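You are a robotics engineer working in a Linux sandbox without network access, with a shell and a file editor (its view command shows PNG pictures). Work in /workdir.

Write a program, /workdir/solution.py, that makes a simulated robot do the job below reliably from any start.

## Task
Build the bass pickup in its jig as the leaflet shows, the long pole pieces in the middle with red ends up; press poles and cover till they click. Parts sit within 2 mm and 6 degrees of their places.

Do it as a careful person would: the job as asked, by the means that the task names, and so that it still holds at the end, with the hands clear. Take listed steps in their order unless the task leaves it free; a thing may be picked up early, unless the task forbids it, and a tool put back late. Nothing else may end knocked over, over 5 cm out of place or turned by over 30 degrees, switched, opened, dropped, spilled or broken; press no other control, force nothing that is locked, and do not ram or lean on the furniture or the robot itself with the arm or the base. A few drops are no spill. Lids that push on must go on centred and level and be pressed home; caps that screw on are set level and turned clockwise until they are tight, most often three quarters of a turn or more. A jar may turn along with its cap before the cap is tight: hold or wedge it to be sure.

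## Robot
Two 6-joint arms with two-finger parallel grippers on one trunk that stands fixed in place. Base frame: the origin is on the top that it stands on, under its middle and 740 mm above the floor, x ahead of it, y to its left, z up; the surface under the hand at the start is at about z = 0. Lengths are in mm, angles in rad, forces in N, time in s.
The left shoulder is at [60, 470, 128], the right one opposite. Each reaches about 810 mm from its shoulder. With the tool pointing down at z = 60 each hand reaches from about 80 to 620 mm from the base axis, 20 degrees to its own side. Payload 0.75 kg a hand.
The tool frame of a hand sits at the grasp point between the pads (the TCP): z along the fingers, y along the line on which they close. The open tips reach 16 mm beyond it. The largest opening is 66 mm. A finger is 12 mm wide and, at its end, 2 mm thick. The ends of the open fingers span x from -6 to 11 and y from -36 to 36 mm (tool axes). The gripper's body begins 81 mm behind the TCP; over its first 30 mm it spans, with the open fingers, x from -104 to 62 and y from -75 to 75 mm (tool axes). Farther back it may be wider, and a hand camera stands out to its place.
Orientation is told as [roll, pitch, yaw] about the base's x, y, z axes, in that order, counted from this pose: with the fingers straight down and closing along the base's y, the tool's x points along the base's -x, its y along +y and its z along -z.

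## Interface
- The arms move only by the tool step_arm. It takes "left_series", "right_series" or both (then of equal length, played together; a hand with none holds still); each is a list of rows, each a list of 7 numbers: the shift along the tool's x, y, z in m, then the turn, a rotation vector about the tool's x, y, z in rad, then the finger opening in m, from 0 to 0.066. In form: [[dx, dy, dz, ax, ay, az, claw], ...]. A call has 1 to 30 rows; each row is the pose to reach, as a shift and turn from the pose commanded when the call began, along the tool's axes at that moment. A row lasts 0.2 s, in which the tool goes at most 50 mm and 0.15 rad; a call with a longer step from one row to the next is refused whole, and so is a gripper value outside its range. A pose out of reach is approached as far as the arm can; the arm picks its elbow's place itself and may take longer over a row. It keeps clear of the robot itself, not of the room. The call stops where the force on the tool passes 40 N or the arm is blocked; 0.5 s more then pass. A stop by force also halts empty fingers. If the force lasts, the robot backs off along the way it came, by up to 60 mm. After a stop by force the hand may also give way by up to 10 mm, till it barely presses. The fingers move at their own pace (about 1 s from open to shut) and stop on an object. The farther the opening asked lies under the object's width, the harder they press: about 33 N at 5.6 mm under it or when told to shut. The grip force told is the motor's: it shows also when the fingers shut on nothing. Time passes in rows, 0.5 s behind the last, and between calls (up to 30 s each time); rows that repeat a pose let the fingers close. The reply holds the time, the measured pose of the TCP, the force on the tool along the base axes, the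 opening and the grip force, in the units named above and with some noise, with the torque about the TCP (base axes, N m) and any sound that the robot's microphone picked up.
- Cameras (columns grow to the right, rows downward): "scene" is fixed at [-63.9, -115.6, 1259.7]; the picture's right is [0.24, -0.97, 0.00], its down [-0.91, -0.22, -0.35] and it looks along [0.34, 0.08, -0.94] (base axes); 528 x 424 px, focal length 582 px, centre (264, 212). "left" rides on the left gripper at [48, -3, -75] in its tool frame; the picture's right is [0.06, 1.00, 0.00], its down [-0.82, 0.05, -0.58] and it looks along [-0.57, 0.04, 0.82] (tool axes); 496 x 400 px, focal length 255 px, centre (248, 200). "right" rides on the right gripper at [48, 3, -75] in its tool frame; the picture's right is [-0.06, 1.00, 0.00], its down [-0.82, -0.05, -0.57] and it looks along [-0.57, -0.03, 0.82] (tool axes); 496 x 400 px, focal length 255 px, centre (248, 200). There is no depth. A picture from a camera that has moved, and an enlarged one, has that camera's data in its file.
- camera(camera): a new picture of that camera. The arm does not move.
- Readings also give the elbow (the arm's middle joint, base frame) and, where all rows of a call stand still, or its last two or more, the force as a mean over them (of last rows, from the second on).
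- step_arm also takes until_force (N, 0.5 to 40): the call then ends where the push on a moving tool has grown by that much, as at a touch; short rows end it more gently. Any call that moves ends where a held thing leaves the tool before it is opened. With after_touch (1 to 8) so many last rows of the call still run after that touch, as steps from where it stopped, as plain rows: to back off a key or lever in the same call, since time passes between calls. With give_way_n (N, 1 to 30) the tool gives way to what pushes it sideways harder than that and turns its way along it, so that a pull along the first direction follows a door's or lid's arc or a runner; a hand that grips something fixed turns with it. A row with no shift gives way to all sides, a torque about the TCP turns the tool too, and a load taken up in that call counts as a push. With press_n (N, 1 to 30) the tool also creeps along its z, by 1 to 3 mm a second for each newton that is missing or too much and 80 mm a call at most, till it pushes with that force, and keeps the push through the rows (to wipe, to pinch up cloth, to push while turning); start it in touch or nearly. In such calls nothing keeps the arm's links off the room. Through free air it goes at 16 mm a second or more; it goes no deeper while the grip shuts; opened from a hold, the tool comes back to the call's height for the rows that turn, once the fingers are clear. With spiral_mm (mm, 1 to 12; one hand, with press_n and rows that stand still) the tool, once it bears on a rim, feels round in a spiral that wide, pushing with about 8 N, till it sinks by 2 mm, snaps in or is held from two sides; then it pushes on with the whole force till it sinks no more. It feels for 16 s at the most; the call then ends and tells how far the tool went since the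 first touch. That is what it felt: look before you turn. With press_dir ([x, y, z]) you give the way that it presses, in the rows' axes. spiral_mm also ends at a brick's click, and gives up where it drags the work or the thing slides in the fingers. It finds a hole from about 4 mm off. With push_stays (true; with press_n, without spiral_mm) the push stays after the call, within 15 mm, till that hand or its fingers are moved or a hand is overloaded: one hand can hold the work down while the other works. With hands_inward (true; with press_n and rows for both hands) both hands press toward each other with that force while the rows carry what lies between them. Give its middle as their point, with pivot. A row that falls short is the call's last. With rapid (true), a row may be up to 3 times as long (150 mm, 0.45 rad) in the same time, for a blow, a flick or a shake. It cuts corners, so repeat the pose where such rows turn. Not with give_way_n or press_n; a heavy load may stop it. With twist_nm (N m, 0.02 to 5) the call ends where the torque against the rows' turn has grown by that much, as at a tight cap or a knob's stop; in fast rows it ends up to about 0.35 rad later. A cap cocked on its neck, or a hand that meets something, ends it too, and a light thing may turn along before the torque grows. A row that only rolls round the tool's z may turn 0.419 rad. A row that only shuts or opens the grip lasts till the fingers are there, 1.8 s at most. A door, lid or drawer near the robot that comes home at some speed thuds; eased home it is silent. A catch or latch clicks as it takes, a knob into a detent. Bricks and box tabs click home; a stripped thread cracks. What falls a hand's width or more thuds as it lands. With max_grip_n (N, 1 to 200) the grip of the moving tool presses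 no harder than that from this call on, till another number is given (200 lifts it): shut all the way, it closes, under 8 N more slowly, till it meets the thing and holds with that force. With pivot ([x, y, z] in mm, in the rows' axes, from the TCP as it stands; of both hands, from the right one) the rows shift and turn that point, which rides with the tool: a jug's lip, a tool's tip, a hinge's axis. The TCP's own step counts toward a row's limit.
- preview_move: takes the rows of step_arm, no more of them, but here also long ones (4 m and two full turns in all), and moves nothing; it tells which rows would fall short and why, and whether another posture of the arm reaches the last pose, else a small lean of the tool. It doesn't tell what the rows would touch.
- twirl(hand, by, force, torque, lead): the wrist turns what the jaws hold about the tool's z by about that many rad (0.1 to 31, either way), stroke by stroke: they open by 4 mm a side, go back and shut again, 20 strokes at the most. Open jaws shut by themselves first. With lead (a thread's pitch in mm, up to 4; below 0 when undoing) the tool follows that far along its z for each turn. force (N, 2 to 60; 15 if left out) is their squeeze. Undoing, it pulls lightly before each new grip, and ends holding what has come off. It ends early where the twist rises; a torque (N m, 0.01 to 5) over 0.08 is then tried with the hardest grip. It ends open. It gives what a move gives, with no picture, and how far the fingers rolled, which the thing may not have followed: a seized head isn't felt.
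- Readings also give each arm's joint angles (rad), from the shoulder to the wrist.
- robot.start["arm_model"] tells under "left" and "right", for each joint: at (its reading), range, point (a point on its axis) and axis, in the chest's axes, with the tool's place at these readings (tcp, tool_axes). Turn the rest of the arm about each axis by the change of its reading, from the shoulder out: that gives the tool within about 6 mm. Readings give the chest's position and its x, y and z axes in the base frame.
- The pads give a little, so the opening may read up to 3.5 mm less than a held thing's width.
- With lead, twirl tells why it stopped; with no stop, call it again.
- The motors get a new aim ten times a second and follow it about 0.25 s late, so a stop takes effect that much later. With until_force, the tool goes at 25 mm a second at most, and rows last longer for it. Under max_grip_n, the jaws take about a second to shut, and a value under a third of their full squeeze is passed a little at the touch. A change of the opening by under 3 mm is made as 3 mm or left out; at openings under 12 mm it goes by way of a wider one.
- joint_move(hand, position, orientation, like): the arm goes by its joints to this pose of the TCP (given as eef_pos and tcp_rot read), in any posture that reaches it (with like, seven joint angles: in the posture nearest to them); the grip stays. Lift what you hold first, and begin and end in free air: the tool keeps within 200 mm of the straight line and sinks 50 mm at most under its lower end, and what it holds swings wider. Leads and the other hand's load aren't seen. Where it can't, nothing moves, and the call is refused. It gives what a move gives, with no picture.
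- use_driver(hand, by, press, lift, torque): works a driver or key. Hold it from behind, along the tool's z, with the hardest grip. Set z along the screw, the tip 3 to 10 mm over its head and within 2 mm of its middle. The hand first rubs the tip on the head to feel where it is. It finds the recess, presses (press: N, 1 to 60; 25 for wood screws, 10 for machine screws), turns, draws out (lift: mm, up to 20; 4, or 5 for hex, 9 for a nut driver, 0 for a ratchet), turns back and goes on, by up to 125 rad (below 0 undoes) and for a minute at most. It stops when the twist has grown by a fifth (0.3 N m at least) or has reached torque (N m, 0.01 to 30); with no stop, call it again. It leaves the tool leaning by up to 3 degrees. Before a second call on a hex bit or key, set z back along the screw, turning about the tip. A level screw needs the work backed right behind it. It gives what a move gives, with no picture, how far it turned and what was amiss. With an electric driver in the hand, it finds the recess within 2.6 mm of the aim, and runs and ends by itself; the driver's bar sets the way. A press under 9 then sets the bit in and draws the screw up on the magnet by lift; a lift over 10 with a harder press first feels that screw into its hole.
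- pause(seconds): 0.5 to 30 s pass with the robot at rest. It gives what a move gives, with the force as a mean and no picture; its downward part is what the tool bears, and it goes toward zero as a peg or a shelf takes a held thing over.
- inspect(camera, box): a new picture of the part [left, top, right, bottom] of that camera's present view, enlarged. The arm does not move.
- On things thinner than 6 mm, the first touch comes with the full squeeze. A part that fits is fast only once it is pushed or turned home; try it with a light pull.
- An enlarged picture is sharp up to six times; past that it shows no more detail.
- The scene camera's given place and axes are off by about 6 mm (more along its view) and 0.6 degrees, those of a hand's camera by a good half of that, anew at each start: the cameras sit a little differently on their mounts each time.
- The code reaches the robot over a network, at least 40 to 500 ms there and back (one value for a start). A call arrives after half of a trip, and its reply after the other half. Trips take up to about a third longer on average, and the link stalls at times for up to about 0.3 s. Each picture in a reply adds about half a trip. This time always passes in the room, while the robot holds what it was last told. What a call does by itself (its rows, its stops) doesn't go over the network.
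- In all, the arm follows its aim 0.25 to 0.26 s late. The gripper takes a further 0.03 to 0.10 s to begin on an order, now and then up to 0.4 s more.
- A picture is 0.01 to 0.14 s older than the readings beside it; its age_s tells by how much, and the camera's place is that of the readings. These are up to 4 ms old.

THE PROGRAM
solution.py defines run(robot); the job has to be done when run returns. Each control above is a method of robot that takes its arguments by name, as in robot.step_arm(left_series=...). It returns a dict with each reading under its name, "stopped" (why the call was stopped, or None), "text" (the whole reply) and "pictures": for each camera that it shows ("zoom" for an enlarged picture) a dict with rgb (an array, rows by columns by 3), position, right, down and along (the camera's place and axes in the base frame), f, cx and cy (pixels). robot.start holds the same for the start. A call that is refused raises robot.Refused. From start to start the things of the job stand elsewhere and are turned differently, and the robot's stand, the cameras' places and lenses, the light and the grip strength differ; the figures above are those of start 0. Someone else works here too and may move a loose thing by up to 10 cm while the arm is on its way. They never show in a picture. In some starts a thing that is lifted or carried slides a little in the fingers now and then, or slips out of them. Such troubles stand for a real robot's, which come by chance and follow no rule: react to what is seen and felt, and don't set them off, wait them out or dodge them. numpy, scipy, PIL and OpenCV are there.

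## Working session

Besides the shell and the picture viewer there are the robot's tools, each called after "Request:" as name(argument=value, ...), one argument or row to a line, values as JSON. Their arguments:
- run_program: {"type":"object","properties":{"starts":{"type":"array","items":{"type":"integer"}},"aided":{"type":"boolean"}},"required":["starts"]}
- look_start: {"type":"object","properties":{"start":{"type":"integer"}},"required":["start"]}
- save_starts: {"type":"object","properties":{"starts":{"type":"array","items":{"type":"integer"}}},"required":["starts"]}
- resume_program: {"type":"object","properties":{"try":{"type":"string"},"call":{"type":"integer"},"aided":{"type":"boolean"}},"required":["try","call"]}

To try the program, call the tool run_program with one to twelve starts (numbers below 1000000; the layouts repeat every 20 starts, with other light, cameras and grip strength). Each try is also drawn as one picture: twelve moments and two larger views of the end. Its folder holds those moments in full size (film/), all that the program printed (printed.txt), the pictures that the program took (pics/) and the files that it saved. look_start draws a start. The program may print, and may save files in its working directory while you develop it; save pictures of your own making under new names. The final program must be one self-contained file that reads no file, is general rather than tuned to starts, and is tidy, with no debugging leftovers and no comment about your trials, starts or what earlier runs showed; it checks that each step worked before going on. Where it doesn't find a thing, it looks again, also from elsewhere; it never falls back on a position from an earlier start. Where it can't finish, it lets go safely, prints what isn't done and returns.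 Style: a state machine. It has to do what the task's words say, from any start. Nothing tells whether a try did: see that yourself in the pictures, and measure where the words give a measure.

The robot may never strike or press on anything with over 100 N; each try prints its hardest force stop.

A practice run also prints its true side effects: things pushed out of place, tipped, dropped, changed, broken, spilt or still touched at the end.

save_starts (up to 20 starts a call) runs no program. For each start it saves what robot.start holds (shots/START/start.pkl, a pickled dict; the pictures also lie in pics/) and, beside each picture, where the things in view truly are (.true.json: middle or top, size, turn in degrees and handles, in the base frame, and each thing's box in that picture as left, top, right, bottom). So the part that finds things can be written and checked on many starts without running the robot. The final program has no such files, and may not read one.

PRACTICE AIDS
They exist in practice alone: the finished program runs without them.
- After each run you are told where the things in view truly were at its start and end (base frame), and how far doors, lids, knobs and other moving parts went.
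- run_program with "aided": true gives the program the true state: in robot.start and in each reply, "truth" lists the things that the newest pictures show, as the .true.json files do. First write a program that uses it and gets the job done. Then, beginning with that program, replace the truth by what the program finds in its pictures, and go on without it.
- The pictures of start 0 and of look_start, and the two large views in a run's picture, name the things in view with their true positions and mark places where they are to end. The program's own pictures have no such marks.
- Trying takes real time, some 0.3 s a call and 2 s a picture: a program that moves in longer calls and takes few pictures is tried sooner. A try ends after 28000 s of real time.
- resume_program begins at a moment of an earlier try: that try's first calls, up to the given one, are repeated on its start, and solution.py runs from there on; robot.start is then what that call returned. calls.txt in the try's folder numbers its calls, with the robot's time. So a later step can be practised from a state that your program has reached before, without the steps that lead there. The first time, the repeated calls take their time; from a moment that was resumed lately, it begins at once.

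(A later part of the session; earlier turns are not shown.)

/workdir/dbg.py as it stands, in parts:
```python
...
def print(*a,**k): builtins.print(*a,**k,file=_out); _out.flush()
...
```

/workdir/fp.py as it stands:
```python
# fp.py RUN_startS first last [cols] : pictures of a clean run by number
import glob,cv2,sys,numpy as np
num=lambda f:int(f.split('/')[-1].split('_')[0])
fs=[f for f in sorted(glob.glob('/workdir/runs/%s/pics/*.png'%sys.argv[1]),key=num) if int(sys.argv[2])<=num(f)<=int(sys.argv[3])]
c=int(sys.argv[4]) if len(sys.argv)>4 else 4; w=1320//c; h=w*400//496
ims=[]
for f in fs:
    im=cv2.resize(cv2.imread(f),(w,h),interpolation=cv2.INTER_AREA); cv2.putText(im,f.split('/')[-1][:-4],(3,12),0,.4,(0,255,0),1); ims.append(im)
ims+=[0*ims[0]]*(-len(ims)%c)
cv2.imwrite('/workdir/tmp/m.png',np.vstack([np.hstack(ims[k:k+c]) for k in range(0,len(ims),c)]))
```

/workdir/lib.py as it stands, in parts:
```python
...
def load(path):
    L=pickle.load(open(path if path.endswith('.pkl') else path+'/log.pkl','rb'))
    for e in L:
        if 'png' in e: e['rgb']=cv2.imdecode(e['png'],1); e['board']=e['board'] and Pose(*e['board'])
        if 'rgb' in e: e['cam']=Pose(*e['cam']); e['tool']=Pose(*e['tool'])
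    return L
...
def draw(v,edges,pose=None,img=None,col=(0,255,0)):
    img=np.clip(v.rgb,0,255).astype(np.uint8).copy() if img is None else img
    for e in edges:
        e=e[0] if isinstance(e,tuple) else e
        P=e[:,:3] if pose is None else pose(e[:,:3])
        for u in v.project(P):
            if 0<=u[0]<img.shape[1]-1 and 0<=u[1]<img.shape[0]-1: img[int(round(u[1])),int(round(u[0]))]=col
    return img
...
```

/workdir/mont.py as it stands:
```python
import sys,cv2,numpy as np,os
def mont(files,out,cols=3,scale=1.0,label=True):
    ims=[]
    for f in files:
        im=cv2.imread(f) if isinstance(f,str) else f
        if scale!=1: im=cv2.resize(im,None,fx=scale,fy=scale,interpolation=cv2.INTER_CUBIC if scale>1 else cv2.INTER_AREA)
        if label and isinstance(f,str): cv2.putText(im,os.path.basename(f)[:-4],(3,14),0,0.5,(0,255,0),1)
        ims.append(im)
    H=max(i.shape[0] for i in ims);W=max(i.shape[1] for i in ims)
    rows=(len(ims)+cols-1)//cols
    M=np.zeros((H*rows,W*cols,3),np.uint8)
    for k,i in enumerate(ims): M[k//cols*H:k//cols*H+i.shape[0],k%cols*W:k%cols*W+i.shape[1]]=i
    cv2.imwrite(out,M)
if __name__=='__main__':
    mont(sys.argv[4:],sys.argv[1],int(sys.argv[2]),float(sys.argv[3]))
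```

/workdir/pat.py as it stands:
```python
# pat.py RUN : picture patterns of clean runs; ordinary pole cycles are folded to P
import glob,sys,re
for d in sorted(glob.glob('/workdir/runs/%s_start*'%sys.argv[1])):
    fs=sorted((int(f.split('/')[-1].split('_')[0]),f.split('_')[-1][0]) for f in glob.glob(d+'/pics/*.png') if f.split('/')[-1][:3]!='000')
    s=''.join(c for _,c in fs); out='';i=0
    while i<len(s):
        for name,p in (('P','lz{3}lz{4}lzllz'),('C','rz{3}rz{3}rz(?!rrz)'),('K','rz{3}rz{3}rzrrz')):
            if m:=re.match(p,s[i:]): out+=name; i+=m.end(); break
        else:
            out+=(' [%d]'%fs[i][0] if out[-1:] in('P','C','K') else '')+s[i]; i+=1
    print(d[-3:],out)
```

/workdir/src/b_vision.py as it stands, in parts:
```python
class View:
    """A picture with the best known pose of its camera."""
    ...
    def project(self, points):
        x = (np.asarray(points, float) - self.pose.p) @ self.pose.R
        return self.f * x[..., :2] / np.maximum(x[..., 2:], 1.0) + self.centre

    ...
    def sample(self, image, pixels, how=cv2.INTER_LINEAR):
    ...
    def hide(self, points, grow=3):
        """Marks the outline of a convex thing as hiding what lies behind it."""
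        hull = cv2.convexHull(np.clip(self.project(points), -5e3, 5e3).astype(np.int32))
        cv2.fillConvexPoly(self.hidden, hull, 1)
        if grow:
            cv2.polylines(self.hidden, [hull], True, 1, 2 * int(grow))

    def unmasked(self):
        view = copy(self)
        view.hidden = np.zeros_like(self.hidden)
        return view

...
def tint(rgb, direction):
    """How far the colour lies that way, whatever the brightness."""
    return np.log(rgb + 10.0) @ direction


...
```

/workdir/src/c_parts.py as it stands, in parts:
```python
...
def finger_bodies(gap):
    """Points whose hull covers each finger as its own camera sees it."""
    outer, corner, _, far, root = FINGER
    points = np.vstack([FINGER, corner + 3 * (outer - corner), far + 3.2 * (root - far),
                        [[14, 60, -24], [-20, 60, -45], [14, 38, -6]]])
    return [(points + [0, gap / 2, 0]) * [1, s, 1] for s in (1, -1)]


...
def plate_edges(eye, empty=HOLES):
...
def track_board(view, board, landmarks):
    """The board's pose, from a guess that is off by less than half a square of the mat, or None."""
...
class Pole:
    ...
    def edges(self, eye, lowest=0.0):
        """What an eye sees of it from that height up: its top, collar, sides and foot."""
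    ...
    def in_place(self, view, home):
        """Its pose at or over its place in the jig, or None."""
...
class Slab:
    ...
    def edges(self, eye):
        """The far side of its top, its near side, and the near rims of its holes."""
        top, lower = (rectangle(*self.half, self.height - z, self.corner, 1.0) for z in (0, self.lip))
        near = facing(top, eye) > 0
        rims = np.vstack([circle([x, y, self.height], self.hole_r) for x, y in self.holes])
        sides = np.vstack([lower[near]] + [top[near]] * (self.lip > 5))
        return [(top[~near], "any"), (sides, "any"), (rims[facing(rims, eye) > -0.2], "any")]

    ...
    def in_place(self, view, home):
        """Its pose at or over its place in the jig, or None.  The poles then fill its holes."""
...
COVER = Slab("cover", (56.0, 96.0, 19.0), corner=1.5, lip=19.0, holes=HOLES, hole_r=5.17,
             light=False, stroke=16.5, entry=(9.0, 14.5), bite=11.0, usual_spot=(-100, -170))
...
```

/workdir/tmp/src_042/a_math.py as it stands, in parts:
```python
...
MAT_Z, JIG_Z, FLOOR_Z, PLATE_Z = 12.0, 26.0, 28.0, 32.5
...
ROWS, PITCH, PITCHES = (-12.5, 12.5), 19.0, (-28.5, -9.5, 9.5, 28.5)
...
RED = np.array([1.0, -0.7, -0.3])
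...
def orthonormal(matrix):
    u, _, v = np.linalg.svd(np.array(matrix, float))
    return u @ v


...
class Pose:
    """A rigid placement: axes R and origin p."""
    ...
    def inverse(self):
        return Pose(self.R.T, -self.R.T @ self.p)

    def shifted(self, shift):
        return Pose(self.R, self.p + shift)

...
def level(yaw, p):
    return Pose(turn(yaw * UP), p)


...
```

Request:
run_program(
  starts=[312,313,314,315,316,317,318,319,320,321,322,323],
)

```text
start 312: the program ran to its end; ended at 894 s after 1062 calls; force stops 0; side effects: none; picture: runs/044_start312/film.png
truly, at the start (base frame, mm): pickup coil middle [465.0, -248.0, 18.0], turned 59.0 degrees; pickup coil middle [465.0, -101.0, 18.0], turned 96.0 degrees; short pole piece middle [380.0, 165.0, 23.0], turned -90.0 degrees; long pole piece middle [425.0, 165.0, 25.0], turned -90.0 degrees; long pole piece middle [335.0, 165.0, 25.0], turned -90.0 degrees; short pole piece middle [380.0, 81.0, 23.0], turned -90.0 degrees; short pole piece middle [425.0, 81.0, 23.0], turned -90.0 degrees; long pole piece middle [380.0, 123.0, 25.0], turned -90.0 degrees; long pole piece middle [425.0, 123.0, 25.0], turned -90.0 degrees; short pole piece middle [335.0, 123.0, 23.0], turned -90.0 degrees; pickup cover middle [195.0, -214.0, 16.0], turned -84.0 degrees; pickup baseplate middle [345.0, -50.0, 29.0], turned -90.0 degrees; pickup project board middle [365.0, -50.0, 16.0], turned -90.0 degrees; pickup leaflet middle [625.0, -59.0, 133.0], turned -91.0 degrees; tour t-shirt middle [364.0, 436.0, 35.0], its own corners (two of the hem, then the upper outer ends) [[388.0, 376.0, 1.0], [341.0, 427.0, 1.0], [375.0, 542.0, 1.0], [403.0, 460.0, 1.0]], the middle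 of its top edge [386.0, 452.0, 77.0], 17% lying open
truly, at the end (base frame, mm): pickup coil middle [333.0, -49.0, 39.0], turned 90.0 degrees; pickup coil middle [358.0, -50.0, 39.0], turned 90.0 degrees; short pole piece middle [358.0, -78.0, 39.0], turned -90.0 degrees; long pole piece middle [333.0, -40.0, 41.0], turned -90.0 degrees; long pole piece middle [358.0, -40.0, 41.0], turned -89.0 degrees; short pole piece middle [358.0, -21.0, 39.0], turned -90.0 degrees; short pole piece middle [333.0, -21.0, 39.0], turned -91.0 degrees; long pole piece middle [358.0, -59.0, 41.0], turned -91.0 degrees; long pole piece middle [333.0, -59.0, 41.0], turned -62.0 degrees; short pole piece middle [333.0, -78.0, 39.0], turned -89.0 degrees; pickup cover middle [345.0, -50.0, 38.0], turned -90.0 degrees; tour t-shirt middle [364.0, 436.0, 35.0], its own corners (two of the hem, then the upper outer ends) [[388.0, 376.0, 1.0], [341.0, 427.0, 1.0], [375.0, 542.0, 1.0], [403.0, 460.0, 1.0]], the middle of its top edge [386.0, 452.0, 77.0], 17% lying open; orange patch plug middle [328.0, -489.0, 7.0], turned 11.0 degrees; orange patch plug middle [292.0, -489.0, 7.0], turned 172.0 degrees; red patch plug middle [253.0, -489.0, 7.0], turned 8.0 degrees; red patch plug middle [217.0, -489.0, 7.0], turned 155.0 degrees

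start 313: the program ran to its end; ended at 1015 s after 1301 calls; force stops 0; side effects: none; picture: runs/044_start313/film.png
truly, at the start (base frame, mm): pickup coil middle [463.0, 17.0, 18.0], turned 123.0 degrees; pickup coil middle [378.0, -215.0, 18.0], turned -95.0 degrees; short pole piece middle [380.0, 165.0, 23.0], turned -90.0 degrees; long pole piece middle [425.0, 165.0, 25.0], turned -90.0 degrees; long pole piece middle [335.0, 165.0, 25.0], turned -90.0 degrees; short pole piece middle [380.0, 81.0, 23.0], turned -90.0 degrees; short pole piece middle [425.0, 81.0, 23.0], turned -90.0 degrees; long pole piece middle [380.0, 123.0, 25.0], turned -90.0 degrees; long pole piece middle [425.0, 123.0, 25.0], turned -90.0 degrees; short pole piece middle [335.0, 123.0, 23.0], turned -90.0 degrees; pickup cover middle [227.0, -170.0, 22.0], turned 89.0 degrees; pickup baseplate middle [345.0, -50.0, 29.0], turned -90.0 degrees; pickup project board middle [365.0, -50.0, 16.0], turned -90.0 degrees; tour t-shirt middle [364.0, 436.0, 35.0], its own corners (two of the hem, then the upper outer ends) [[388.0, 376.0, 1.0], [341.0, 427.0, 1.0], [375.0, 542.0, 1.0], [403.0, 460.0, 1.0]], the middle of its top edge [386.0, 452.0, 77.0], 17% lying open; pickup leaflet middle [622.0, -22.0, 133.0], turned -89.0 degrees; orange patch plug middle [328.0, -489.0, 7.0], turned 11.0 degrees
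truly, at the end (base frame, mm): pickup coil middle [332.0, -50.0, 39.0], turned 91.0 degrees; pickup coil middle [357.0, -49.0, 39.0], turned -89.0 degrees; short pole piece middle [358.0, -78.0, 39.0], turned -88.0 degrees; long pole piece middle [332.0, -40.0, 41.0], turned -89.0 degrees; long pole piece middle [357.0, -40.0, 41.0], turned -90.0 degrees; short pole piece middle [332.0, -21.0, 39.0], turned -91.0 degrees; short pole piece middle [357.0, -21.0, 39.0], turned -89.0 degrees; long pole piece middle [357.0, -59.0, 41.0], turned -89.0 degrees; long pole piece middle [332.0, -59.0, 41.0], turned -81.0 degrees; short pole piece middle [333.0, -78.0, 39.0], turned -86.0 degrees; pickup cover middle [345.0, -50.0, 38.0], turned 91.0 degrees; tour t-shirt middle [364.0, 436.0, 35.0], its own corners (two of the hem, then the upper outer ends) [[388.0, 376.0, 1.0], [341.0, 427.0, 1.0], [375.0, 542.0, 1.0], [403.0, 460.0, 1.0]], the middle of its top edge [386.0, 452.0, 77.0], 17% lying open; orange patch plug middle [292.0, -489.0, 7.0], turned 172.0 degrees; red patch plug middle [253.0, -489.0, 7.0], turned 8.0 degrees; orange patch plug middle [328.0, -489.0, 7.0], turned 11.0 degrees; red patch plug middle [217.0, -489.0, 7.0], turned 155.0 degrees

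start 314: the program ran to its end; ended at 1018 s after 1114 calls; force stops 0; side effects: none; picture: runs/044_start314/film.png
truly, at the start (base frame, mm): pickup coil middle [483.0, 96.0, 18.0], turned 126.0 degrees; pickup coil middle [489.0, -98.0, 18.0], turned -48.0 degrees; short pole piece middle [380.0, 165.0, 23.0], turned -90.0 degrees; long pole piece middle [425.0, 165.0, 25.0], turned -90.0 degrees; long pole piece middle [335.0, 165.0, 25.0], turned -90.0 degrees; short pole piece middle [380.0, 81.0, 23.0], turned -90.0 degrees; short pole piece middle [425.0, 81.0, 23.0], turned -90.0 degrees; long pole piece middle [380.0, 123.0, 25.0], turned -90.0 degrees; long pole piece middle [425.0, 123.0, 25.0], turned -90.0 degrees; short pole piece middle [335.0, 123.0, 23.0], turned -90.0 degrees; pickup cover middle [261.0, -304.0, 22.0], turned -102.0 degrees; pickup baseplate middle [345.0, -50.0, 29.0], turned -90.0 degrees; pickup project board middle [365.0, -50.0, 16.0], turned -90.0 degrees; pickup leaflet middle [635.0, -50.0, 133.0], turned -90.0 degrees; tour t-shirt middle [364.0, 436.0, 35.0], its own corners (two of the hem, then the upper outer ends) [[388.0, 376.0, 1.0], [341.0, 427.0, 1.0], [375.0, 542.0, 1.0], [403.0, 460.0, 1.0]], the middle of its top edge [386.0, 452.0, 77.0], 17% lying open; orange patch plug middle [292.0, -489.0, 7.0], turned 172.0 degrees
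truly, at the end (base frame, mm): pickup coil middle [332.0, -50.0, 39.0], turned 90.0 degrees; pickup coil middle [358.0, -49.0, 39.0], turned -90.0 degrees; short pole piece middle [358.0, -78.0, 39.0], turned -65.0 degrees; long pole piece middle [333.0, -41.0, 41.0], turned -90.0 degrees; long pole piece middle [358.0, -40.0, 41.0], turned -74.0 degrees; short pole piece middle [358.0, -21.0, 39.0], turned -85.0 degrees; short pole piece middle [333.0, -22.0, 39.0], turned -90.0 degrees; long pole piece middle [358.0, -59.0, 41.0], turned -89.0 degrees; long pole piece middle [333.0, -60.0, 41.0], turned -86.0 degrees; short pole piece middle [333.0, -79.0, 39.0], turned -79.0 degrees; pickup cover middle [345.0, -50.0, 38.0], turned -90.0 degrees; tour t-shirt middle [364.0, 436.0, 35.0], its own corners (two of the hem, then the upper outer ends) [[388.0, 376.0, 1.0], [341.0, 427.0, 1.0], [375.0, 542.0, 1.0], [403.0, 460.0, 1.0]], the middle of its top edge [386.0, 452.0, 77.0], 17% lying open; orange patch plug middle [292.0, -489.0, 7.0], turned 172.0 degrees; orange patch plug middle [328.0, -489.0, 7.0], turned 11.0 degrees; red patch plug middle [253.0, -489.0, 7.0], turned 8.0 degrees; orange patch lead middle [310.0, -600.0, 3.0]

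start 315: the program ran to its end; ended at 1136 s after 1216 calls; force stops 0; side effects: none; picture: runs/044_start315/film.png
truly, at the start (base frame, mm): pickup coil middle [494.0, -122.0, 18.0], turned 81.0 degrees; pickup coil middle [378.0, -215.0, 18.0], turned -95.0 degrees; short pole piece middle [380.0, 165.0, 23.0], turned -90.0 degrees; long pole piece middle [425.0, 165.0, 25.0], turned -90.0 degrees; long pole piece middle [335.0, 165.0, 25.0], turned -90.0 degrees; short pole piece middle [380.0, 81.0, 23.0], turned -90.0 degrees; short pole piece middle [425.0, 81.0, 23.0], turned -90.0 degrees; long pole piece middle [380.0, 123.0, 25.0], turned -90.0 degrees; long pole piece middle [425.0, 123.0, 25.0], turned -90.0 degrees; short pole piece middle [335.0, 123.0, 23.0], turned -90.0 degrees; pickup cover middle [272.0, -193.0, 22.0], turned 13.0 degrees; pickup baseplate middle [345.0, -50.0, 29.0], turned -90.0 degrees; pickup project board middle [365.0, -50.0, 16.0], turned -90.0 degrees; pickup leaflet middle [638.0, -81.0, 133.0], turned -91.0 degrees; tour t-shirt middle [364.0, 436.0, 35.0], its own corners (two of the hem, then the upper outer ends) [[388.0, 376.0, 1.0], [341.0, 427.0, 1.0], [375.0, 542.0, 1.0], [403.0, 460.0, 1.0]], the middle of its top edge [386.0, 452.0, 77.0], 17% lying open; orange patch plug middle [328.0, -489.0, 7.0], turned 11.0 degrees
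truly, at the end (base frame, mm): pickup coil middle [358.0, -50.0, 39.0], turned 90.0 degrees; pickup coil middle [333.0, -49.0, 39.0], turned -90.0 degrees; short pole piece middle [358.0, -78.0, 39.0], turned -89.0 degrees; long pole piece middle [333.0, -40.0, 41.0], turned -112.0 degrees; long pole piece middle [358.0, -40.0, 41.0], turned -88.0 degrees; short pole piece middle [358.0, -21.0, 39.0], turned -88.0 degrees; short pole piece middle [333.0, -21.0, 39.0], turned -89.0 degrees; long pole piece middle [358.0, -59.0, 41.0], turned -89.0 degrees; long pole piece middle [333.0, -59.0, 41.0], turned -89.0 degrees; short pole piece middle [333.0, -78.0, 39.0], turned -90.0 degrees; pickup cover middle [345.0, -50.0, 38.0], turned 90.0 degrees; tour t-shirt middle [364.0, 436.0, 35.0], its own corners (two of the hem, then the upper outer ends) [[388.0, 376.0, 1.0], [341.0, 427.0, 1.0], [375.0, 542.0, 1.0], [403.0, 460.0, 1.0]], the middle of its top edge [386.0, 452.0, 77.0], 17% lying open; red patch plug middle [253.0, -489.0, 7.0], turned 8.0 degrees; orange patch plug middle [292.0, -489.0, 7.0], turned 172.0 degrees; orange patch plug middle [328.0, -489.0, 7.0], turned 11.0 degrees; pickup baseplate middle [345.0, -50.0, 29.0], turned -90.0 degrees

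start 316: the program ran to its end; ended at 934 s after 1050 calls; force stops 0; side effects: none; picture: runs/044_start316/film.png
truly, at the start (base frame, mm): pickup coil middle [479.0, -164.0, 18.0], turned -103.0 degrees; pickup coil middle [403.0, -251.0, 18.0], turned -46.0 degrees; short pole piece middle [380.0, 165.0, 23.0], turned -90.0 degrees; long pole piece middle [425.0, 165.0, 25.0], turned -90.0 degrees; long pole piece middle [335.0, 165.0, 25.0], turned -90.0 degrees; short pole piece middle [380.0, 81.0, 23.0], turned -90.0 degrees; short pole piece middle [425.0, 81.0, 23.0], turned -90.0 degrees; long pole piece middle [380.0, 123.0, 25.0], turned -90.0 degrees; long pole piece middle [425.0, 123.0, 25.0], turned -90.0 degrees; short pole piece middle [335.0, 123.0, 23.0], turned -90.0 degrees; pickup cover middle [241.0, -157.0, 22.0], turned -152.0 degrees; pickup baseplate middle [345.0, -50.0, 29.0], turned -90.0 degrees; pickup project board middle [365.0, -50.0, 16.0], turned -90.0 degrees; pickup leaflet middle [631.0, -57.0, 133.0], turned -92.0 degrees; tour t-shirt middle [364.0, 436.0, 35.0], its own corners (two of the hem, then the upper outer ends) [[388.0, 376.0, 1.0], [341.0, 427.0, 1.0], [375.0, 542.0, 1.0], [403.0, 460.0, 1.0]], the middle of its top edge [386.0, 452.0, 77.0], 17% lying open
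truly, at the end (base frame, mm): pickup coil middle [357.0, -50.0, 39.0], turned -90.0 degrees; pickup coil middle [332.0, -50.0, 39.0], turned 90.0 degrees; short pole piece middle [357.0, -78.0, 39.0], turned -88.0 degrees; long pole piece middle [332.0, -40.0, 41.0], turned -89.0 degrees; long pole piece middle [357.0, -40.0, 41.0], turned -90.0 degrees; short pole piece middle [357.0, -21.0, 39.0], turned -88.0 degrees; short pole piece middle [332.0, -21.0, 39.0], turned -90.0 degrees; long pole piece middle [357.0, -59.0, 41.0], turned -89.0 degrees; long pole piece middle [332.0, -59.0, 41.0], turned -91.0 degrees; short pole piece middle [332.0, -78.0, 39.0], turned -89.0 degrees; pickup cover middle [344.0, -49.0, 38.0], turned -90.0 degrees; tour t-shirt middle [364.0, 436.0, 35.0], its own corners (two of the hem, then the upper outer ends) [[388.0, 376.0, 1.0], [341.0, 427.0, 1.0], [375.0, 542.0, 1.0], [403.0, 460.0, 1.0]], the middle of its top edge [386.0, 452.0, 77.0], 17% lying open; orange patch plug middle [292.0, -489.0, 7.0], turned 172.0 degrees; orange patch plug middle [328.0, -489.0, 7.0], turned 11.0 degrees; red patch plug middle [253.0, -489.0, 7.0], turned 8.0 degrees; red patch plug middle [217.0, -489.0, 7.0], turned 155.0 degrees

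start 317: the program ran to its end; ended at 1375 s after 1321 calls; force stops 0; side effects: none; picture: runs/044_start317/film.png
truly, at the start (base frame, mm): pickup coil middle [471.0, -142.0, 18.0], turned -133.0 degrees; pickup coil middle [448.0, -261.0, 18.0], turned 12.0 degrees; short pole piece middle [380.0, 165.0, 23.0], turned -90.0 degrees; long pole piece middle [425.0, 165.0, 25.0], turned -90.0 degrees; long pole piece middle [335.0, 165.0, 25.0], turned -90.0 degrees; short pole piece middle [380.0, 81.0, 23.0], turned -90.0 degrees; short pole piece middle [425.0, 81.0, 23.0], turned -90.0 degrees; long pole piece middle [380.0, 123.0, 25.0], turned -90.0 degrees; long pole piece middle [459.0, 93.0, 17.0], turned -18.0 degrees; short pole piece middle [335.0, 123.0, 23.0], turned -90.0 degrees; pickup cover middle [205.0, -245.0, 17.0], turned 88.0 degrees; pickup baseplate middle [345.0, -50.0, 29.0], turned -90.0 degrees; pickup project board middle [365.0, -50.0, 16.0], turned -90.0 degrees; tour t-shirt middle [364.0, 436.0, 35.0], its own corners (two of the hem, then the upper outer ends) [[388.0, 376.0, 1.0], [341.0, 427.0, 1.0], [375.0, 542.0, 1.0], [403.0, 460.0, 1.0]], the middle of its top edge [386.0, 452.0, 77.0], 17% lying open; pickup leaflet middle [641.0, -78.0, 133.0], turned -89.0 degrees
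truly, at the end (base frame, mm): pickup coil middle [357.0, -49.0, 39.0], turned -91.0 degrees; pickup coil middle [332.0, -48.0, 39.0], turned 90.0 degrees; short pole piece middle [357.0, -78.0, 39.0], turned -90.0 degrees; long pole piece middle [357.0, -40.0, 41.0], turned -80.0 degrees; long pole piece middle [332.0, -58.0, 41.0], turned -81.0 degrees; short pole piece middle [357.0, -21.0, 39.0], turned -90.0 degrees; short pole piece middle [332.0, -20.0, 39.0], turned -85.0 degrees; long pole piece middle [357.0, -59.0, 41.0], turned -71.0 degrees; long pole piece middle [332.0, -39.0, 41.0], turned 57.0 degrees; short pole piece middle [332.0, -77.0, 39.0], turned -82.0 degrees; pickup cover middle [344.0, -49.0, 38.0], turned 90.0 degrees; tour t-shirt middle [364.0, 436.0, 35.0], its own corners (two of the hem, then the upper outer ends) [[388.0, 376.0, 1.0], [341.0, 427.0, 1.0], [375.0, 542.0, 1.0], [403.0, 460.0, 1.0]], the middle of its top edge [386.0, 452.0, 77.0], 17% lying open; orange patch plug middle [292.0, -489.0, 7.0], turned 172.0 degrees; orange patch plug middle [328.0, -489.0, 7.0], turned 11.0 degrees; red patch plug middle [253.0, -489.0, 7.0], turned 8.0 degrees; red patch plug middle [217.0, -489.0, 7.0], turned 155.0 degrees

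start 318: the program ran to its end; ended at 881 s after 1037 calls; force stops 0; side effects: none; picture: runs/044_start318/film.png
truly, at the start (base frame, mm): pickup coil middle [432.0, -126.0, 18.0], turned -110.0 degrees; pickup coil middle [358.0, -309.0, 18.0], turned -153.0 degrees; short pole piece middle [330.0, 115.0, 23.0], turned -90.0 degrees; long pole piece middle [375.0, 115.0, 25.0], turned -90.0 degrees; long pole piece middle [285.0, 115.0, 25.0], turned -90.0 degrees; short pole piece middle [330.0, 31.0, 23.0], turned -90.0 degrees; short pole piece middle [375.0, 31.0, 23.0], turned -90.0 degrees; long pole piece middle [330.0, 73.0, 25.0], turned -90.0 degrees; long pole piece middle [375.0, 73.0, 25.0], turned -90.0 degrees; short pole piece middle [285.0, 73.0, 23.0], turned -90.0 degrees; pickup cover middle [235.0, -367.0, 20.0], turned -88.0 degrees; pickup baseplate middle [295.0, -100.0, 29.0], turned -90.0 degrees; pickup project board middle [315.0, -100.0, 16.0], turned -90.0 degrees; pickup leaflet middle [588.0, -174.0, 133.0], turned -91.0 degrees; tour t-shirt middle [314.0, 386.0, 35.0], its own corners (two of the hem, then the upper outer ends) [[338.0, 326.0, 1.0], [291.0, 377.0, 1.0], [325.0, 492.0, 1.0], [353.0, 410.0, 1.0]], the middle of its top edge [336.0, 402.0, 77.0], 17% lying open
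truly, at the end (base frame, mm): pickup coil middle [308.0, -99.0, 39.0], turned -90.0 degrees; pickup coil middle [283.0, -99.0, 39.0], turned -90.0 degrees; short pole piece middle [308.0, -128.0, 39.0], turned -90.0 degrees; long pole piece middle [282.0, -90.0, 41.0], turned -87.0 degrees; long pole piece middle [307.0, -90.0, 41.0], turned -88.0 degrees; short pole piece middle [307.0, -71.0, 39.0], turned -89.0 degrees; short pole piece middle [282.0, -71.0, 39.0], turned -67.0 degrees; long pole piece middle [307.0, -109.0, 41.0], turned -88.0 degrees; long pole piece middle [282.0, -109.0, 41.0], turned -89.0 degrees; short pole piece middle [283.0, -128.0, 39.0], turned -89.0 degrees; pickup cover middle [295.0, -100.0, 38.0], turned -89.0 degrees; tour t-shirt middle [314.0, 386.0, 35.0], its own corners (two of the hem, then the upper outer ends) [[338.0, 326.0, 1.0], [291.0, 377.0, 1.0], [325.0, 492.0, 1.0], [353.0, 410.0, 1.0]], the middle of its top edge [336.0, 402.0, 77.0], 17% lying open; pickup baseplate middle [295.0, -100.0, 29.0], turned -90.0 degrees; orange patch plug middle [278.0, -539.0, 7.0], turned 11.0 degrees; orange patch plug middle [242.0, -539.0, 7.0], turned 172.0 degrees; red patch plug middle [203.0, -539.0, 7.0], turned 8.0 degrees

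start 319: the program ran to its end; ended at 1190 s after 1137 calls; force stops 0; side effects: none; picture: runs/044_start319/film.png
truly, at the start (base frame, mm): pickup coil middle [441.0, -132.0, 18.0], turned 126.0 degrees; pickup coil middle [464.0, -13.0, 18.0], turned -157.0 degrees; short pole piece middle [380.0, 165.0, 23.0], turned -90.0 degrees; long pole piece middle [425.0, 165.0, 25.0], turned -90.0 degrees; long pole piece middle [335.0, 165.0, 25.0], turned -90.0 degrees; short pole piece middle [380.0, 81.0, 23.0], turned -90.0 degrees; short pole piece middle [425.0, 81.0, 23.0], turned -90.0 degrees; long pole piece middle [380.0, 123.0, 25.0], turned -90.0 degrees; long pole piece middle [425.0, 123.0, 25.0], turned -90.0 degrees; short pole piece middle [335.0, 123.0, 23.0], turned -90.0 degrees; pickup cover middle [299.0, -247.0, 22.0], turned -112.0 degrees; pickup baseplate middle [345.0, -50.0, 29.0], turned -90.0 degrees; pickup project board middle [365.0, -50.0, 16.0], turned -90.0 degrees; pickup leaflet middle [632.0, -31.0, 133.0], turned -93.0 degrees; tour t-shirt middle [364.0, 436.0, 35.0], its own corners (two of the hem, then the upper outer ends) [[388.0, 376.0, 1.0], [341.0, 427.0, 1.0], [375.0, 542.0, 1.0], [403.0, 460.0, 1.0]], the middle of its top edge [386.0, 452.0, 77.0], 17% lying open
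truly, at the end (base frame, mm): pickup coil middle [357.0, -49.0, 39.0], turned 90.0 degrees; pickup coil middle [332.0, -50.0, 39.0], turned -90.0 degrees; short pole piece middle [358.0, -78.0, 39.0], turned -91.0 degrees; long pole piece middle [332.0, -40.0, 41.0], turned -78.0 degrees; long pole piece middle [357.0, -40.0, 41.0], turned -107.0 degrees; short pole piece middle [357.0, -21.0, 39.0], turned -90.0 degrees; short pole piece middle [332.0, -21.0, 39.0], turned -90.0 degrees; long pole piece middle [357.0, -59.0, 41.0], turned -89.0 degrees; long pole piece middle [332.0, -59.0, 41.0], turned -89.0 degrees; short pole piece middle [333.0, -78.0, 39.0], turned -91.0 degrees; pickup cover middle [345.0, -50.0, 38.0], turned -90.0 degrees; tour t-shirt middle [364.0, 436.0, 35.0], its own corners (two of the hem, then the upper outer ends) [[388.0, 376.0, 1.0], [341.0, 427.0, 1.0], [375.0, 542.0, 1.0], [403.0, 460.0, 1.0]], the middle of its top edge [386.0, 452.0, 77.0], 17% lying open; orange patch plug middle [292.0, -489.0, 7.0], turned 172.0 degrees; orange patch plug middle [328.0, -489.0, 7.0], turned 11.0 degrees; orange patch lead middle [310.0, -600.0, 3.0]; pickup baseplate middle [345.0, -50.0, 29.0], turned -90.0 degrees

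start 320: the program ran to its end; ended at 939 s after 1062 calls; force stops 0; side effects: none; picture: runs/044_start320/film.png
truly, at the start (base frame, mm): pickup coil middle [393.0, -140.0, 18.0], turned -3.0 degrees; pickup coil middle [486.0, -223.0, 18.0], turned -98.0 degrees; short pole piece middle [380.0, 165.0, 23.0], turned -90.0 degrees; long pole piece middle [425.0, 165.0, 25.0], turned -90.0 degrees; long pole piece middle [335.0, 165.0, 25.0], turned -90.0 degrees; short pole piece middle [380.0, 81.0, 23.0], turned -90.0 degrees; short pole piece middle [425.0, 81.0, 23.0], turned -90.0 degrees; long pole piece middle [380.0, 123.0, 25.0], turned -90.0 degrees; long pole piece middle [425.0, 123.0, 25.0], turned -90.0 degrees; short pole piece middle [335.0, 123.0, 23.0], turned -90.0 degrees; pickup cover middle [211.0, -132.0, 18.0], turned -89.0 degrees; pickup baseplate middle [345.0, -50.0, 29.0], turned -90.0 degrees; pickup project board middle [365.0, -50.0, 16.0], turned -90.0 degrees; tour t-shirt middle [364.0, 436.0, 35.0], its own corners (two of the hem, then the upper outer ends) [[388.0, 376.0, 1.0], [341.0, 427.0, 1.0], [375.0, 542.0, 1.0], [403.0, 460.0, 1.0]], the middle of its top edge [386.0, 452.0, 77.0], 17% lying open; pickup leaflet middle [636.0, -56.0, 133.0], turned -88.0 degrees
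truly, at the end (base frame, mm): pickup coil middle [358.0, -50.0, 39.0], turned 90.0 degrees; pickup coil middle [333.0, -49.0, 39.0], turned -90.0 degrees; short pole piece middle [358.0, -78.0, 39.0], turned -106.0 degrees; long pole piece middle [333.0, -40.0, 41.0], turned -90.0 degrees; long pole piece middle [358.0, -40.0, 41.0], turned -89.0 degrees; short pole piece middle [358.0, -21.0, 39.0], turned -90.0 degrees; short pole piece middle [333.0, -21.0, 39.0], turned -90.0 degrees; long pole piece middle [358.0, -59.0, 41.0], turned -109.0 degrees; long pole piece middle [333.0, -59.0, 41.0], turned -114.0 degrees; short pole piece middle [333.0, -78.0, 39.0], turned -90.0 degrees; pickup cover middle [345.0, -50.0, 38.0], turned -90.0 degrees; tour t-shirt middle [364.0, 436.0, 35.0], its own corners (two of the hem, then the upper outer ends) [[388.0, 376.0, 1.0], [341.0, 427.0, 1.0], [375.0, 542.0, 1.0], [403.0, 460.0, 1.0]], the middle of its top edge [386.0, 452.0, 77.0], 17% lying open; orange patch plug middle [292.0, -489.0, 7.0], turned 172.0 degrees; red patch plug middle [253.0, -489.0, 7.0], turned 8.0 degrees; orange patch plug middle [328.0, -489.0, 7.0], turned 11.0 degrees; pickup baseplate middle [345.0, -50.0, 29.0], turned -90.0 degrees

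start 321: the program ran to its end; ended at 1202 s after 1272 calls; force stops 0; side effects: none; picture: runs/044_start321/film.png
truly, at the start (base frame, mm): pickup coil middle [455.0, 8.0, 18.0], turned -61.0 degrees; pickup coil middle [449.0, -99.0, 18.0], turned -15.0 degrees; short pole piece middle [380.0, 165.0, 23.0], turned -90.0 degrees; long pole piece middle [425.0, 165.0, 25.0], turned -90.0 degrees; long pole piece middle [335.0, 165.0, 25.0], turned -90.0 degrees; short pole piece middle [380.0, 81.0, 23.0], turned -90.0 degrees; short pole piece middle [425.0, 81.0, 23.0], turned -90.0 degrees; long pole piece middle [380.0, 123.0, 25.0], turned -90.0 degrees; long pole piece middle [425.0, 123.0, 25.0], turned -90.0 degrees; short pole piece middle [335.0, 123.0, 23.0], turned -90.0 degrees; pickup cover middle [226.0, -181.0, 22.0], turned -127.0 degrees; pickup baseplate middle [345.0, -50.0, 29.0], turned -90.0 degrees; pickup project board middle [365.0, -50.0, 16.0], turned -90.0 degrees; tour t-shirt middle [364.0, 436.0, 35.0], its own corners (two of the hem, then the upper outer ends) [[388.0, 376.0, 1.0], [341.0, 427.0, 1.0], [375.0, 542.0, 1.0], [403.0, 460.0, 1.0]], the middle of its top edge [386.0, 452.0, 77.0], 17% lying open; pickup leaflet middle [627.0, -70.0, 133.0], turned -90.0 degrees
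truly, at the end (base frame, mm): pickup coil middle [334.0, -49.0, 39.0], turned -90.0 degrees; pickup coil middle [358.0, -49.0, 39.0], turned 90.0 degrees; short pole piece middle [358.0, -78.0, 39.0], turned -90.0 degrees; long pole piece middle [333.0, -40.0, 41.0], turned -102.0 degrees; long pole piece middle [358.0, -40.0, 41.0], turned -90.0 degrees; short pole piece middle [333.0, -21.0, 39.0], turned -90.0 degrees; short pole piece middle [358.0, -21.0, 39.0], turned -90.0 degrees; long pole piece middle [358.0, -59.0, 41.0], turned -89.0 degrees; long pole piece middle [333.0, -59.0, 41.0], turned -89.0 degrees; short pole piece middle [333.0, -78.0, 39.0], turned -89.0 degrees; pickup cover middle [348.0, -42.0, 48.0], turned -90.0 degrees; tour t-shirt middle [364.0, 436.0, 35.0], its own corners (two of the hem, then the upper outer ends) [[388.0, 376.0, 1.0], [341.0, 427.0, 1.0], [375.0, 542.0, 1.0], [403.0, 460.0, 1.0]], the middle of its top edge [386.0, 452.0, 77.0], 17% lying open; orange patch plug middle [292.0, -489.0, 7.0], turned 172.0 degrees; orange patch plug middle [328.0, -489.0, 7.0], turned 11.0 degrees; red patch plug middle [253.0, -489.0, 7.0], turned 8.0 degrees; red patch plug middle [217.0, -489.0, 7.0], turned 155.0 degrees
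Stopped: too many tries to press a cover home.  Not done: cover.

start 322: the program ran to its end; ended at 907 s after 1053 calls; force stops 0; side effects: none; picture: runs/044_start322/film.png
truly, at the start (base frame, mm): pickup coil middle [426.0, -265.0, 18.0], turned 57.0 degrees; pickup coil middle [522.0, -209.0, 6.0], turned 91.0 degrees; short pole piece middle [380.0, 165.0, 23.0], turned -90.0 degrees; long pole piece middle [425.0, 165.0, 25.0], turned -90.0 degrees; long pole piece middle [335.0, 165.0, 25.0], turned -90.0 degrees; short pole piece middle [380.0, 81.0, 23.0], turned -90.0 degrees; short pole piece middle [425.0, 81.0, 23.0], turned -90.0 degrees; long pole piece middle [380.0, 123.0, 25.0], turned -90.0 degrees; long pole piece middle [425.0, 123.0, 25.0], turned -90.0 degrees; short pole piece middle [335.0, 123.0, 23.0], turned -90.0 degrees; pickup cover middle [227.0, -237.0, 22.0], turned 59.0 degrees; pickup baseplate middle [345.0, -50.0, 29.0], turned -90.0 degrees; pickup project board middle [365.0, -50.0, 16.0], turned -90.0 degrees; tour t-shirt middle [364.0, 436.0, 35.0], its own corners (two of the hem, then the upper outer ends) [[388.0, 376.0, 1.0], [341.0, 427.0, 1.0], [375.0, 542.0, 1.0], [403.0, 460.0, 1.0]], the middle of its top edge [386.0, 452.0, 77.0], 17% lying open; pickup leaflet middle [640.0, -35.0, 133.0], turned -90.0 degrees; orange patch plug middle [328.0, -489.0, 7.0], turned 11.0 degrees
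truly, at the end (base frame, mm): pickup coil middle [332.0, -49.0, 39.0], turned 90.0 degrees; pickup coil middle [357.0, -49.0, 39.0], turned 90.0 degrees; short pole piece middle [357.0, -78.0, 39.0], turned -90.0 degrees; long pole piece middle [332.0, -40.0, 41.0], turned -90.0 degrees; long pole piece middle [357.0, -40.0, 41.0], turned -89.0 degrees; short pole piece middle [357.0, -21.0, 39.0], turned -90.0 degrees; short pole piece middle [332.0, -21.0, 39.0], turned -90.0 degrees; long pole piece middle [357.0, -59.0, 41.0], turned -90.0 degrees; long pole piece middle [332.0, -59.0, 41.0], turned -91.0 degrees; short pole piece middle [332.0, -78.0, 39.0], turned -90.0 degrees; pickup cover middle [345.0, -50.0, 38.0], turned 90.0 degrees; tour t-shirt middle [364.0, 436.0, 35.0], its own corners (two of the hem, then the upper outer ends) [[388.0, 376.0, 1.0], [341.0, 427.0, 1.0], [375.0, 542.0, 1.0], [403.0, 460.0, 1.0]], the middle of its top edge [386.0, 452.0, 77.0], 17% lying open; orange patch plug middle [292.0, -489.0, 7.0], turned 172.0 degrees; orange patch plug middle [328.0, -489.0, 7.0], turned 11.0 degrees; pickup baseplate middle [345.0, -50.0, 29.0], turned -90.0 degrees; orange patch lead middle [310.0, -600.0, 3.0]

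start 323: the program ran to its end; ended at 1044 s after 1114 calls; force stops 0; side effects: none; picture: runs/044_start323/film.png
truly, at the start (base frame, mm): pickup coil middle [424.0, -179.0, 18.0], turned -121.0 degrees; pickup coil middle [429.0, -33.0, 18.0], turned 65.0 degrees; short pole piece middle [380.0, 165.0, 23.0], turned -90.0 degrees; long pole piece middle [425.0, 165.0, 25.0], turned -90.0 degrees; long pole piece middle [335.0, 165.0, 25.0], turned -90.0 degrees; short pole piece middle [380.0, 81.0, 23.0], turned -90.0 degrees; short pole piece middle [425.0, 81.0, 23.0], turned -90.0 degrees; long pole piece middle [380.0, 123.0, 25.0], turned -90.0 degrees; long pole piece middle [425.0, 123.0, 25.0], turned -90.0 degrees; short pole piece middle [335.0, 123.0, 23.0], turned -90.0 degrees; pickup cover middle [214.0, -196.0, 20.0], turned -143.0 degrees; pickup baseplate middle [345.0, -50.0, 29.0], turned -90.0 degrees; pickup project board middle [365.0, -50.0, 16.0], turned -90.0 degrees; pickup leaflet middle [625.0, -38.0, 133.0], turned -88.0 degrees; tour t-shirt middle [364.0, 436.0, 35.0], its own corners (two of the hem, then the upper outer ends) [[388.0, 376.0, 1.0], [341.0, 427.0, 1.0], [375.0, 542.0, 1.0], [403.0, 460.0, 1.0]], the middle of its top edge [386.0, 452.0, 77.0], 17% lying open; orange patch plug middle [328.0, -489.0, 7.0], turned 11.0 degrees
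truly, at the end (base frame, mm): pickup coil middle [358.0, -49.0, 39.0], turned -90.0 degrees; pickup coil middle [333.0, -49.0, 39.0], turned 90.0 degrees; short pole piece middle [358.0, -78.0, 39.0], turned -90.0 degrees; long pole piece middle [332.0, -40.0, 41.0], turned -89.0 degrees; long pole piece middle [357.0, -40.0, 41.0], turned -90.0 degrees; short pole piece middle [357.0, -21.0, 39.0], turned -90.0 degrees; short pole piece middle [332.0, -21.0, 39.0], turned -90.0 degrees; long pole piece middle [358.0, -59.0, 41.0], turned -89.0 degrees; long pole piece middle [333.0, -59.0, 41.0], turned -90.0 degrees; short pole piece middle [333.0, -78.0, 39.0], turned -90.0 degrees; pickup cover middle [345.0, -49.0, 38.0], turned -90.0 degrees; tour t-shirt middle [364.0, 436.0, 35.0], its own corners (two of the hem, then the upper outer ends) [[388.0, 376.0, 1.0], [341.0, 427.0, 1.0], [375.0, 542.0, 1.0], [403.0, 460.0, 1.0]], the middle of its top edge [386.0, 452.0, 77.0], 17% lying open; orange patch plug middle [292.0, -489.0, 7.0], turned 172.0 degrees; orange patch plug middle [328.0, -489.0, 7.0], turned 11.0 degrees; red patch plug middle [253.0, -489.0, 7.0], turned 8.0 degrees; red patch plug middle [217.0, -489.0, 7.0], turned 155.0 degrees
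```

```bash
cd /workdir; python3 pat.py 044; python3 fp.py 044_start321 1000 2000 7
```

```text
312 zrrrrrzlllllPPPP [454]lzzzzlzzzzlzllzlzzzzlzzzzlzllzlzzzzzlzzzzlzllzlzzzzzlzzzzlzllzCCK
313 zrrrrrzlllllP [143]lzzzlzzzzlzzzzlzllzPPP [581]lzzzzlzzzzzlzlzzzzzzlzzzzlzllzlzzzzzzlzzzzlzllzlzzzzzrzzlzrzlzzzzzzzlzzzzlzzzzlzllzllzrzzzrzzzzrzzzrzrzzzlzzzlzK
314 zrrrrrzlllllP [137]lzzzzlzzzzlzllzP [352]lzzzzlzzzzlzllzPPP [777]lzzzzlzzzzlzzzzlzC [977]rzzzzlzzzlzK
315 zrrrrrzlllllPPPPP [537]lzzzzlzzzzzlzzzzzlzlzzzzzlzzzzlzllzlzzzzlzzzzlzzzzlzllzlzzzzzzlzzzzlzllzC [1081]rzzzzrzzzrzK
316 zrrrrrzlllllPPP [340]lzzzlzzzzlzP [515]lzzzzlzzzzlzllzlzzzzzzlzzzzlzzzzlzllzlzzzzlzzzzlzllzCCK
317 zrrrrrzlllllPPP [344]lllllzlzlzlrzlzzlllzzllzzlzzzzlzllzP [684]lzzzzzlzzzzlzllzlzzzzlzzzzlzzzzlzzzzlzllzlzzzzzlzzzzlzllzrzzrzrzrzzzzzzrzrzrzzzzzrzzzrzCC
318 zrrrrrzlllllPPP [330]lzzzzlzzzzlzllzlzzzzlzzzzlzllzlzzzzzlzzzzlzllzlzzzzlzzzzlzllzlzzzzzzlzzzzlzllzCCK
319 zrrrrrzlllllPP [238]lzzzlzzzzlzzzzlzllzP [474]lzzzzzlzzzzlzllzlzzzzzlzzzzlzllzP [788]lzzzzzzzzzzlzzzzlzllzrzzzrzrzrzrzrzzzrzC [1081]rzzzrzrzzzrzrrz
320 zrrrrrzlllllPPPPPPP [726]lzzzzzlzzzzlzllzC [909]rzzzrzzzzrzzzrzK
321 zrrrrrzlllllPP [245]lzzzlzzzzlzzzzlzzzzlzllzP [484]lzzzzlzzzzlzllzlzzzzzlzzzzlzllzlzzzzzzzzzlzzzzlzllzlzzzzzzlzzzzzzzzlzzzzlzllzC [998]rzzzlzzzlzrzzzrrzrrzrrzrrzrrzrrzrrz
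322 zrrrrrzlllllPPPPP [529]lzzzzlzzzzlzllzP [717]lzzzzzlzzzzlzzzzlzllzCCK
323 zrrrrrzlllllPPPPP [535]lzzzlzzzzzlzlzzzzlzllzlzzzzlzzzzlzllzlzzzzlzzzzlzllzCC [1046]rzzzrzzzzrzzzrzrrz
```

View /workdir/tmp/m.png

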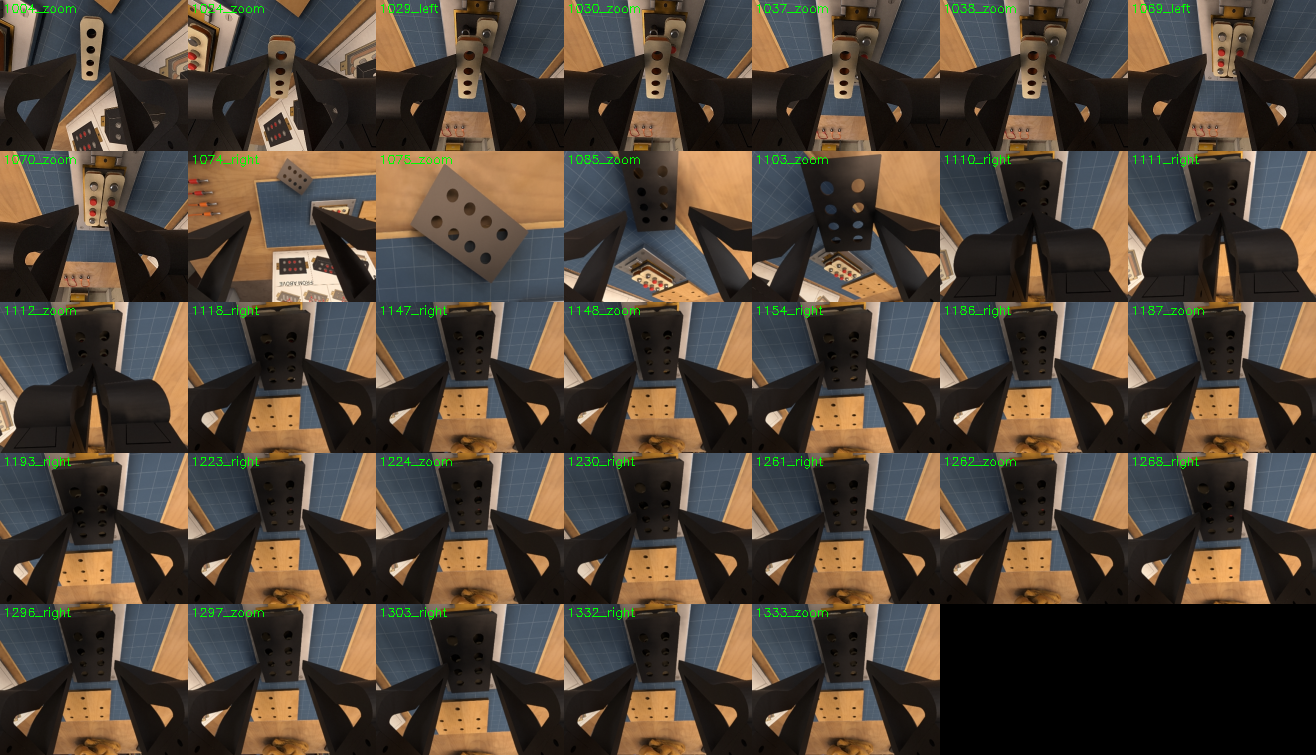

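```bash
cd /workdir && cat lib.py | head -30; cat runs/044_start321/pics/1147_right.json | head -c 600; cat dbgslab.py dbgd1.py
```

```text
import glob,pickle
for _f in sorted(glob.glob('/workdir/src/[a-y]_*.py')): exec(compile(open(_f).read(),_f,'exec'))
np.set_printoptions(precision=2,suppress=True,linewidth=170)
def load(path):
    L=pickle.load(open(path if path.endswith('.pkl') else path+'/log.pkl','rb'))
    for e in L:
        if 'png' in e: e['rgb']=cv2.imdecode(e['png'],1); e['board']=e['board'] and Pose(*e['board'])
        if 'rgb' in e: e['cam']=Pose(*e['cam']); e['tool']=Pose(*e['tool'])
    return L
def view_of(e,hide=True):
    v=View(e,e['cam'])
    if hide:
        for B in finger_bodies(e['gap']): v.hide(e['tool'](B))
    return v
import mont
def draw(v,edges,pose=None,img=None,col=(0,255,0)):
    img=np.clip(v.rgb,0,255).astype(np.uint8).copy() if img is None else img
    for e in edges:
        e=e[0] if isinstance(e,tuple) else e
        P=e[:,:3] if pose is None else pose(e[:,:3])
        for u in v.project(P):
            if 0<=u[0]<img.shape[1]-1 and 0<=u[1]<img.shape[0]-1: img[int(round(u[1])),int(round(u[0]))]=col
    return img
def thawed(o):
    if isinstance(o,str) and o.startswith('__part__'): return globals()[o[8:]]
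    if isinstance(o,dict):
        d={k:thawed(v) for k,v in o.items() if k!='__cls__'}
        if '__cls__' in o:
            x=object.__new__(globals()[o['__cls__']]); vars(x).update(d); return x
        return d
{"position": [333.6, -86.6, 174.2], "right": [-0.9943, 0.0757, -0.0748], "down": [0.0124, 0.7805, 0.625], "along": [0.1057, 0.6205, -0.777], "f": 254.8, "cx": 248.0, "cy": 200.0, "age_s": 0.113}del PLAN[:8]
PARTS=lambda rng:[8,9,10]
WHEN=['way','high','low','at','high','low']
```

```bash
cd /workdir && cat > t42.py <<'E'
# replay of the check on pictures of clean runs
from lib import *
import json,sys
note=lambda:''
def pic(run,name):
    d=json.load(open('runs/%s/pics/%s.json'%(run,name))); d['rgb']=cv2.imread('runs/%s/pics/%s.png'%(run,name))[...,::-1].copy(); return d
def locked(d,gap,b0):
    v=View(d); mount=Pose(orthonormal(np.array([[-0.06,1,0],[-0.82,-0.05,-0.57],[-0.57,-0.03,0.82]]).T),[48,3,-75])
    tool=v.pose@mount.inverse()
    for f in finger_bodies(gap): v.hide(tool(f),12)
    best=None
    for dx,dy,dz in product((0,-7,7),(0,-7,7),(0,)):
        b=b0.shifted([dx,dy,dz]); w=v.unmasked(); w.hidden=v.hidden.copy(); w.hide(b(COVER.body+[0,0,32]),8)
        p=track_board(w,b,lambda eye:plate_edges(eye,[]))
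        if p is not None: return v.unmasked(),p
    return v,None
ims=[]
for run,name,gap in [('044_start321','1111_right',0),('044_start321','1147_right',44),('044_start321','1332_right',44),('043_start307','1166_right',66),('043_start307','1207_right',44),('043_start307','1243_right',44)]:
    v,b=locked(pic(run,name),gap,level(0,[345,-50,0]))
    if b is None: print(run,name,'no lock'); continue
    home=b@Pose(p=[0,0,FLOOR_Z]); p=COVER.in_place(v,home)
    tops=b([[x,y,54] for x in ROWS for y in (-9.5,9.5)])
    print(run,name,b.p,p and (home.inverse()(p(COVER.top))-COVER.top,round(np.degrees(p.tilt),1)),tint(v.sample(v.soft,v.project(tops)),RED))
    img=draw(v,COVER.edges(home.inverse()(v.pose.p)),p or home); img=draw(v,[np.hstack([tops,tops,tops])],None,img,(255,255,0)); ims.append(cv2.resize(img[:260,120:380],None,fx=1.6,fy=1.6))
cv2.imwrite('tmp/m.png',np.vstack([np.hstack((ims+[0*ims[0]]*6)[k:k+3]) for k in (0,3)])[...,::-1])
E
python3 t42.py 2>&1 | grep -v "no fix"
```

```text
  in place tally [[2, 198], [86, 197], [85, 197], [84, 197], [83, 197], [38, 197], [84, 196]] False 
044_start321 1111_right [347.67 -57.01  -3.88] None [0.19 0.16 0.15 0.14]
  in place tally [[41, 201], [41, 201], [117, 202], [118, 202], [118, 202], [93, 203], [72, 202]] False 
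044_start321 1147_right [348.83 -56.46  -2.84] (array([ 0.68,  0.13, 13.41]), np.float64(5.8)) [0.18 0.17 0.14 0.1 ]
  in place tally [[83, 203], [83, 203], [83, 203], [69, 203], [58, 203], [84, 203], [84, 203]] False 
044_start321 1332_right [349.08 -56.39  -2.93] None [0.17 0.15 0.14 0.08]
043_start307 1166_right [335.01 -52.86   4.75] (array([0.06, 0.46, 4.72]), np.float64(7.0)) [1.21 1.11 1.27 1.27]
  in place tally [[14, 236], [65, 236], [65, 236], [39, 236], [36, 237], [27, 237], [59, 237]] False 
043_start307 1207_right [352.86 -51.23   2.41] None [ 0.68  0.81 -0.01 -0.01]
043_start307 1243_right [334.82 -52.42   4.51] (array([0.34, 0.11, 0.45]), np.float64(7.0)) [1.18 1.11 1.3  1.27]
```

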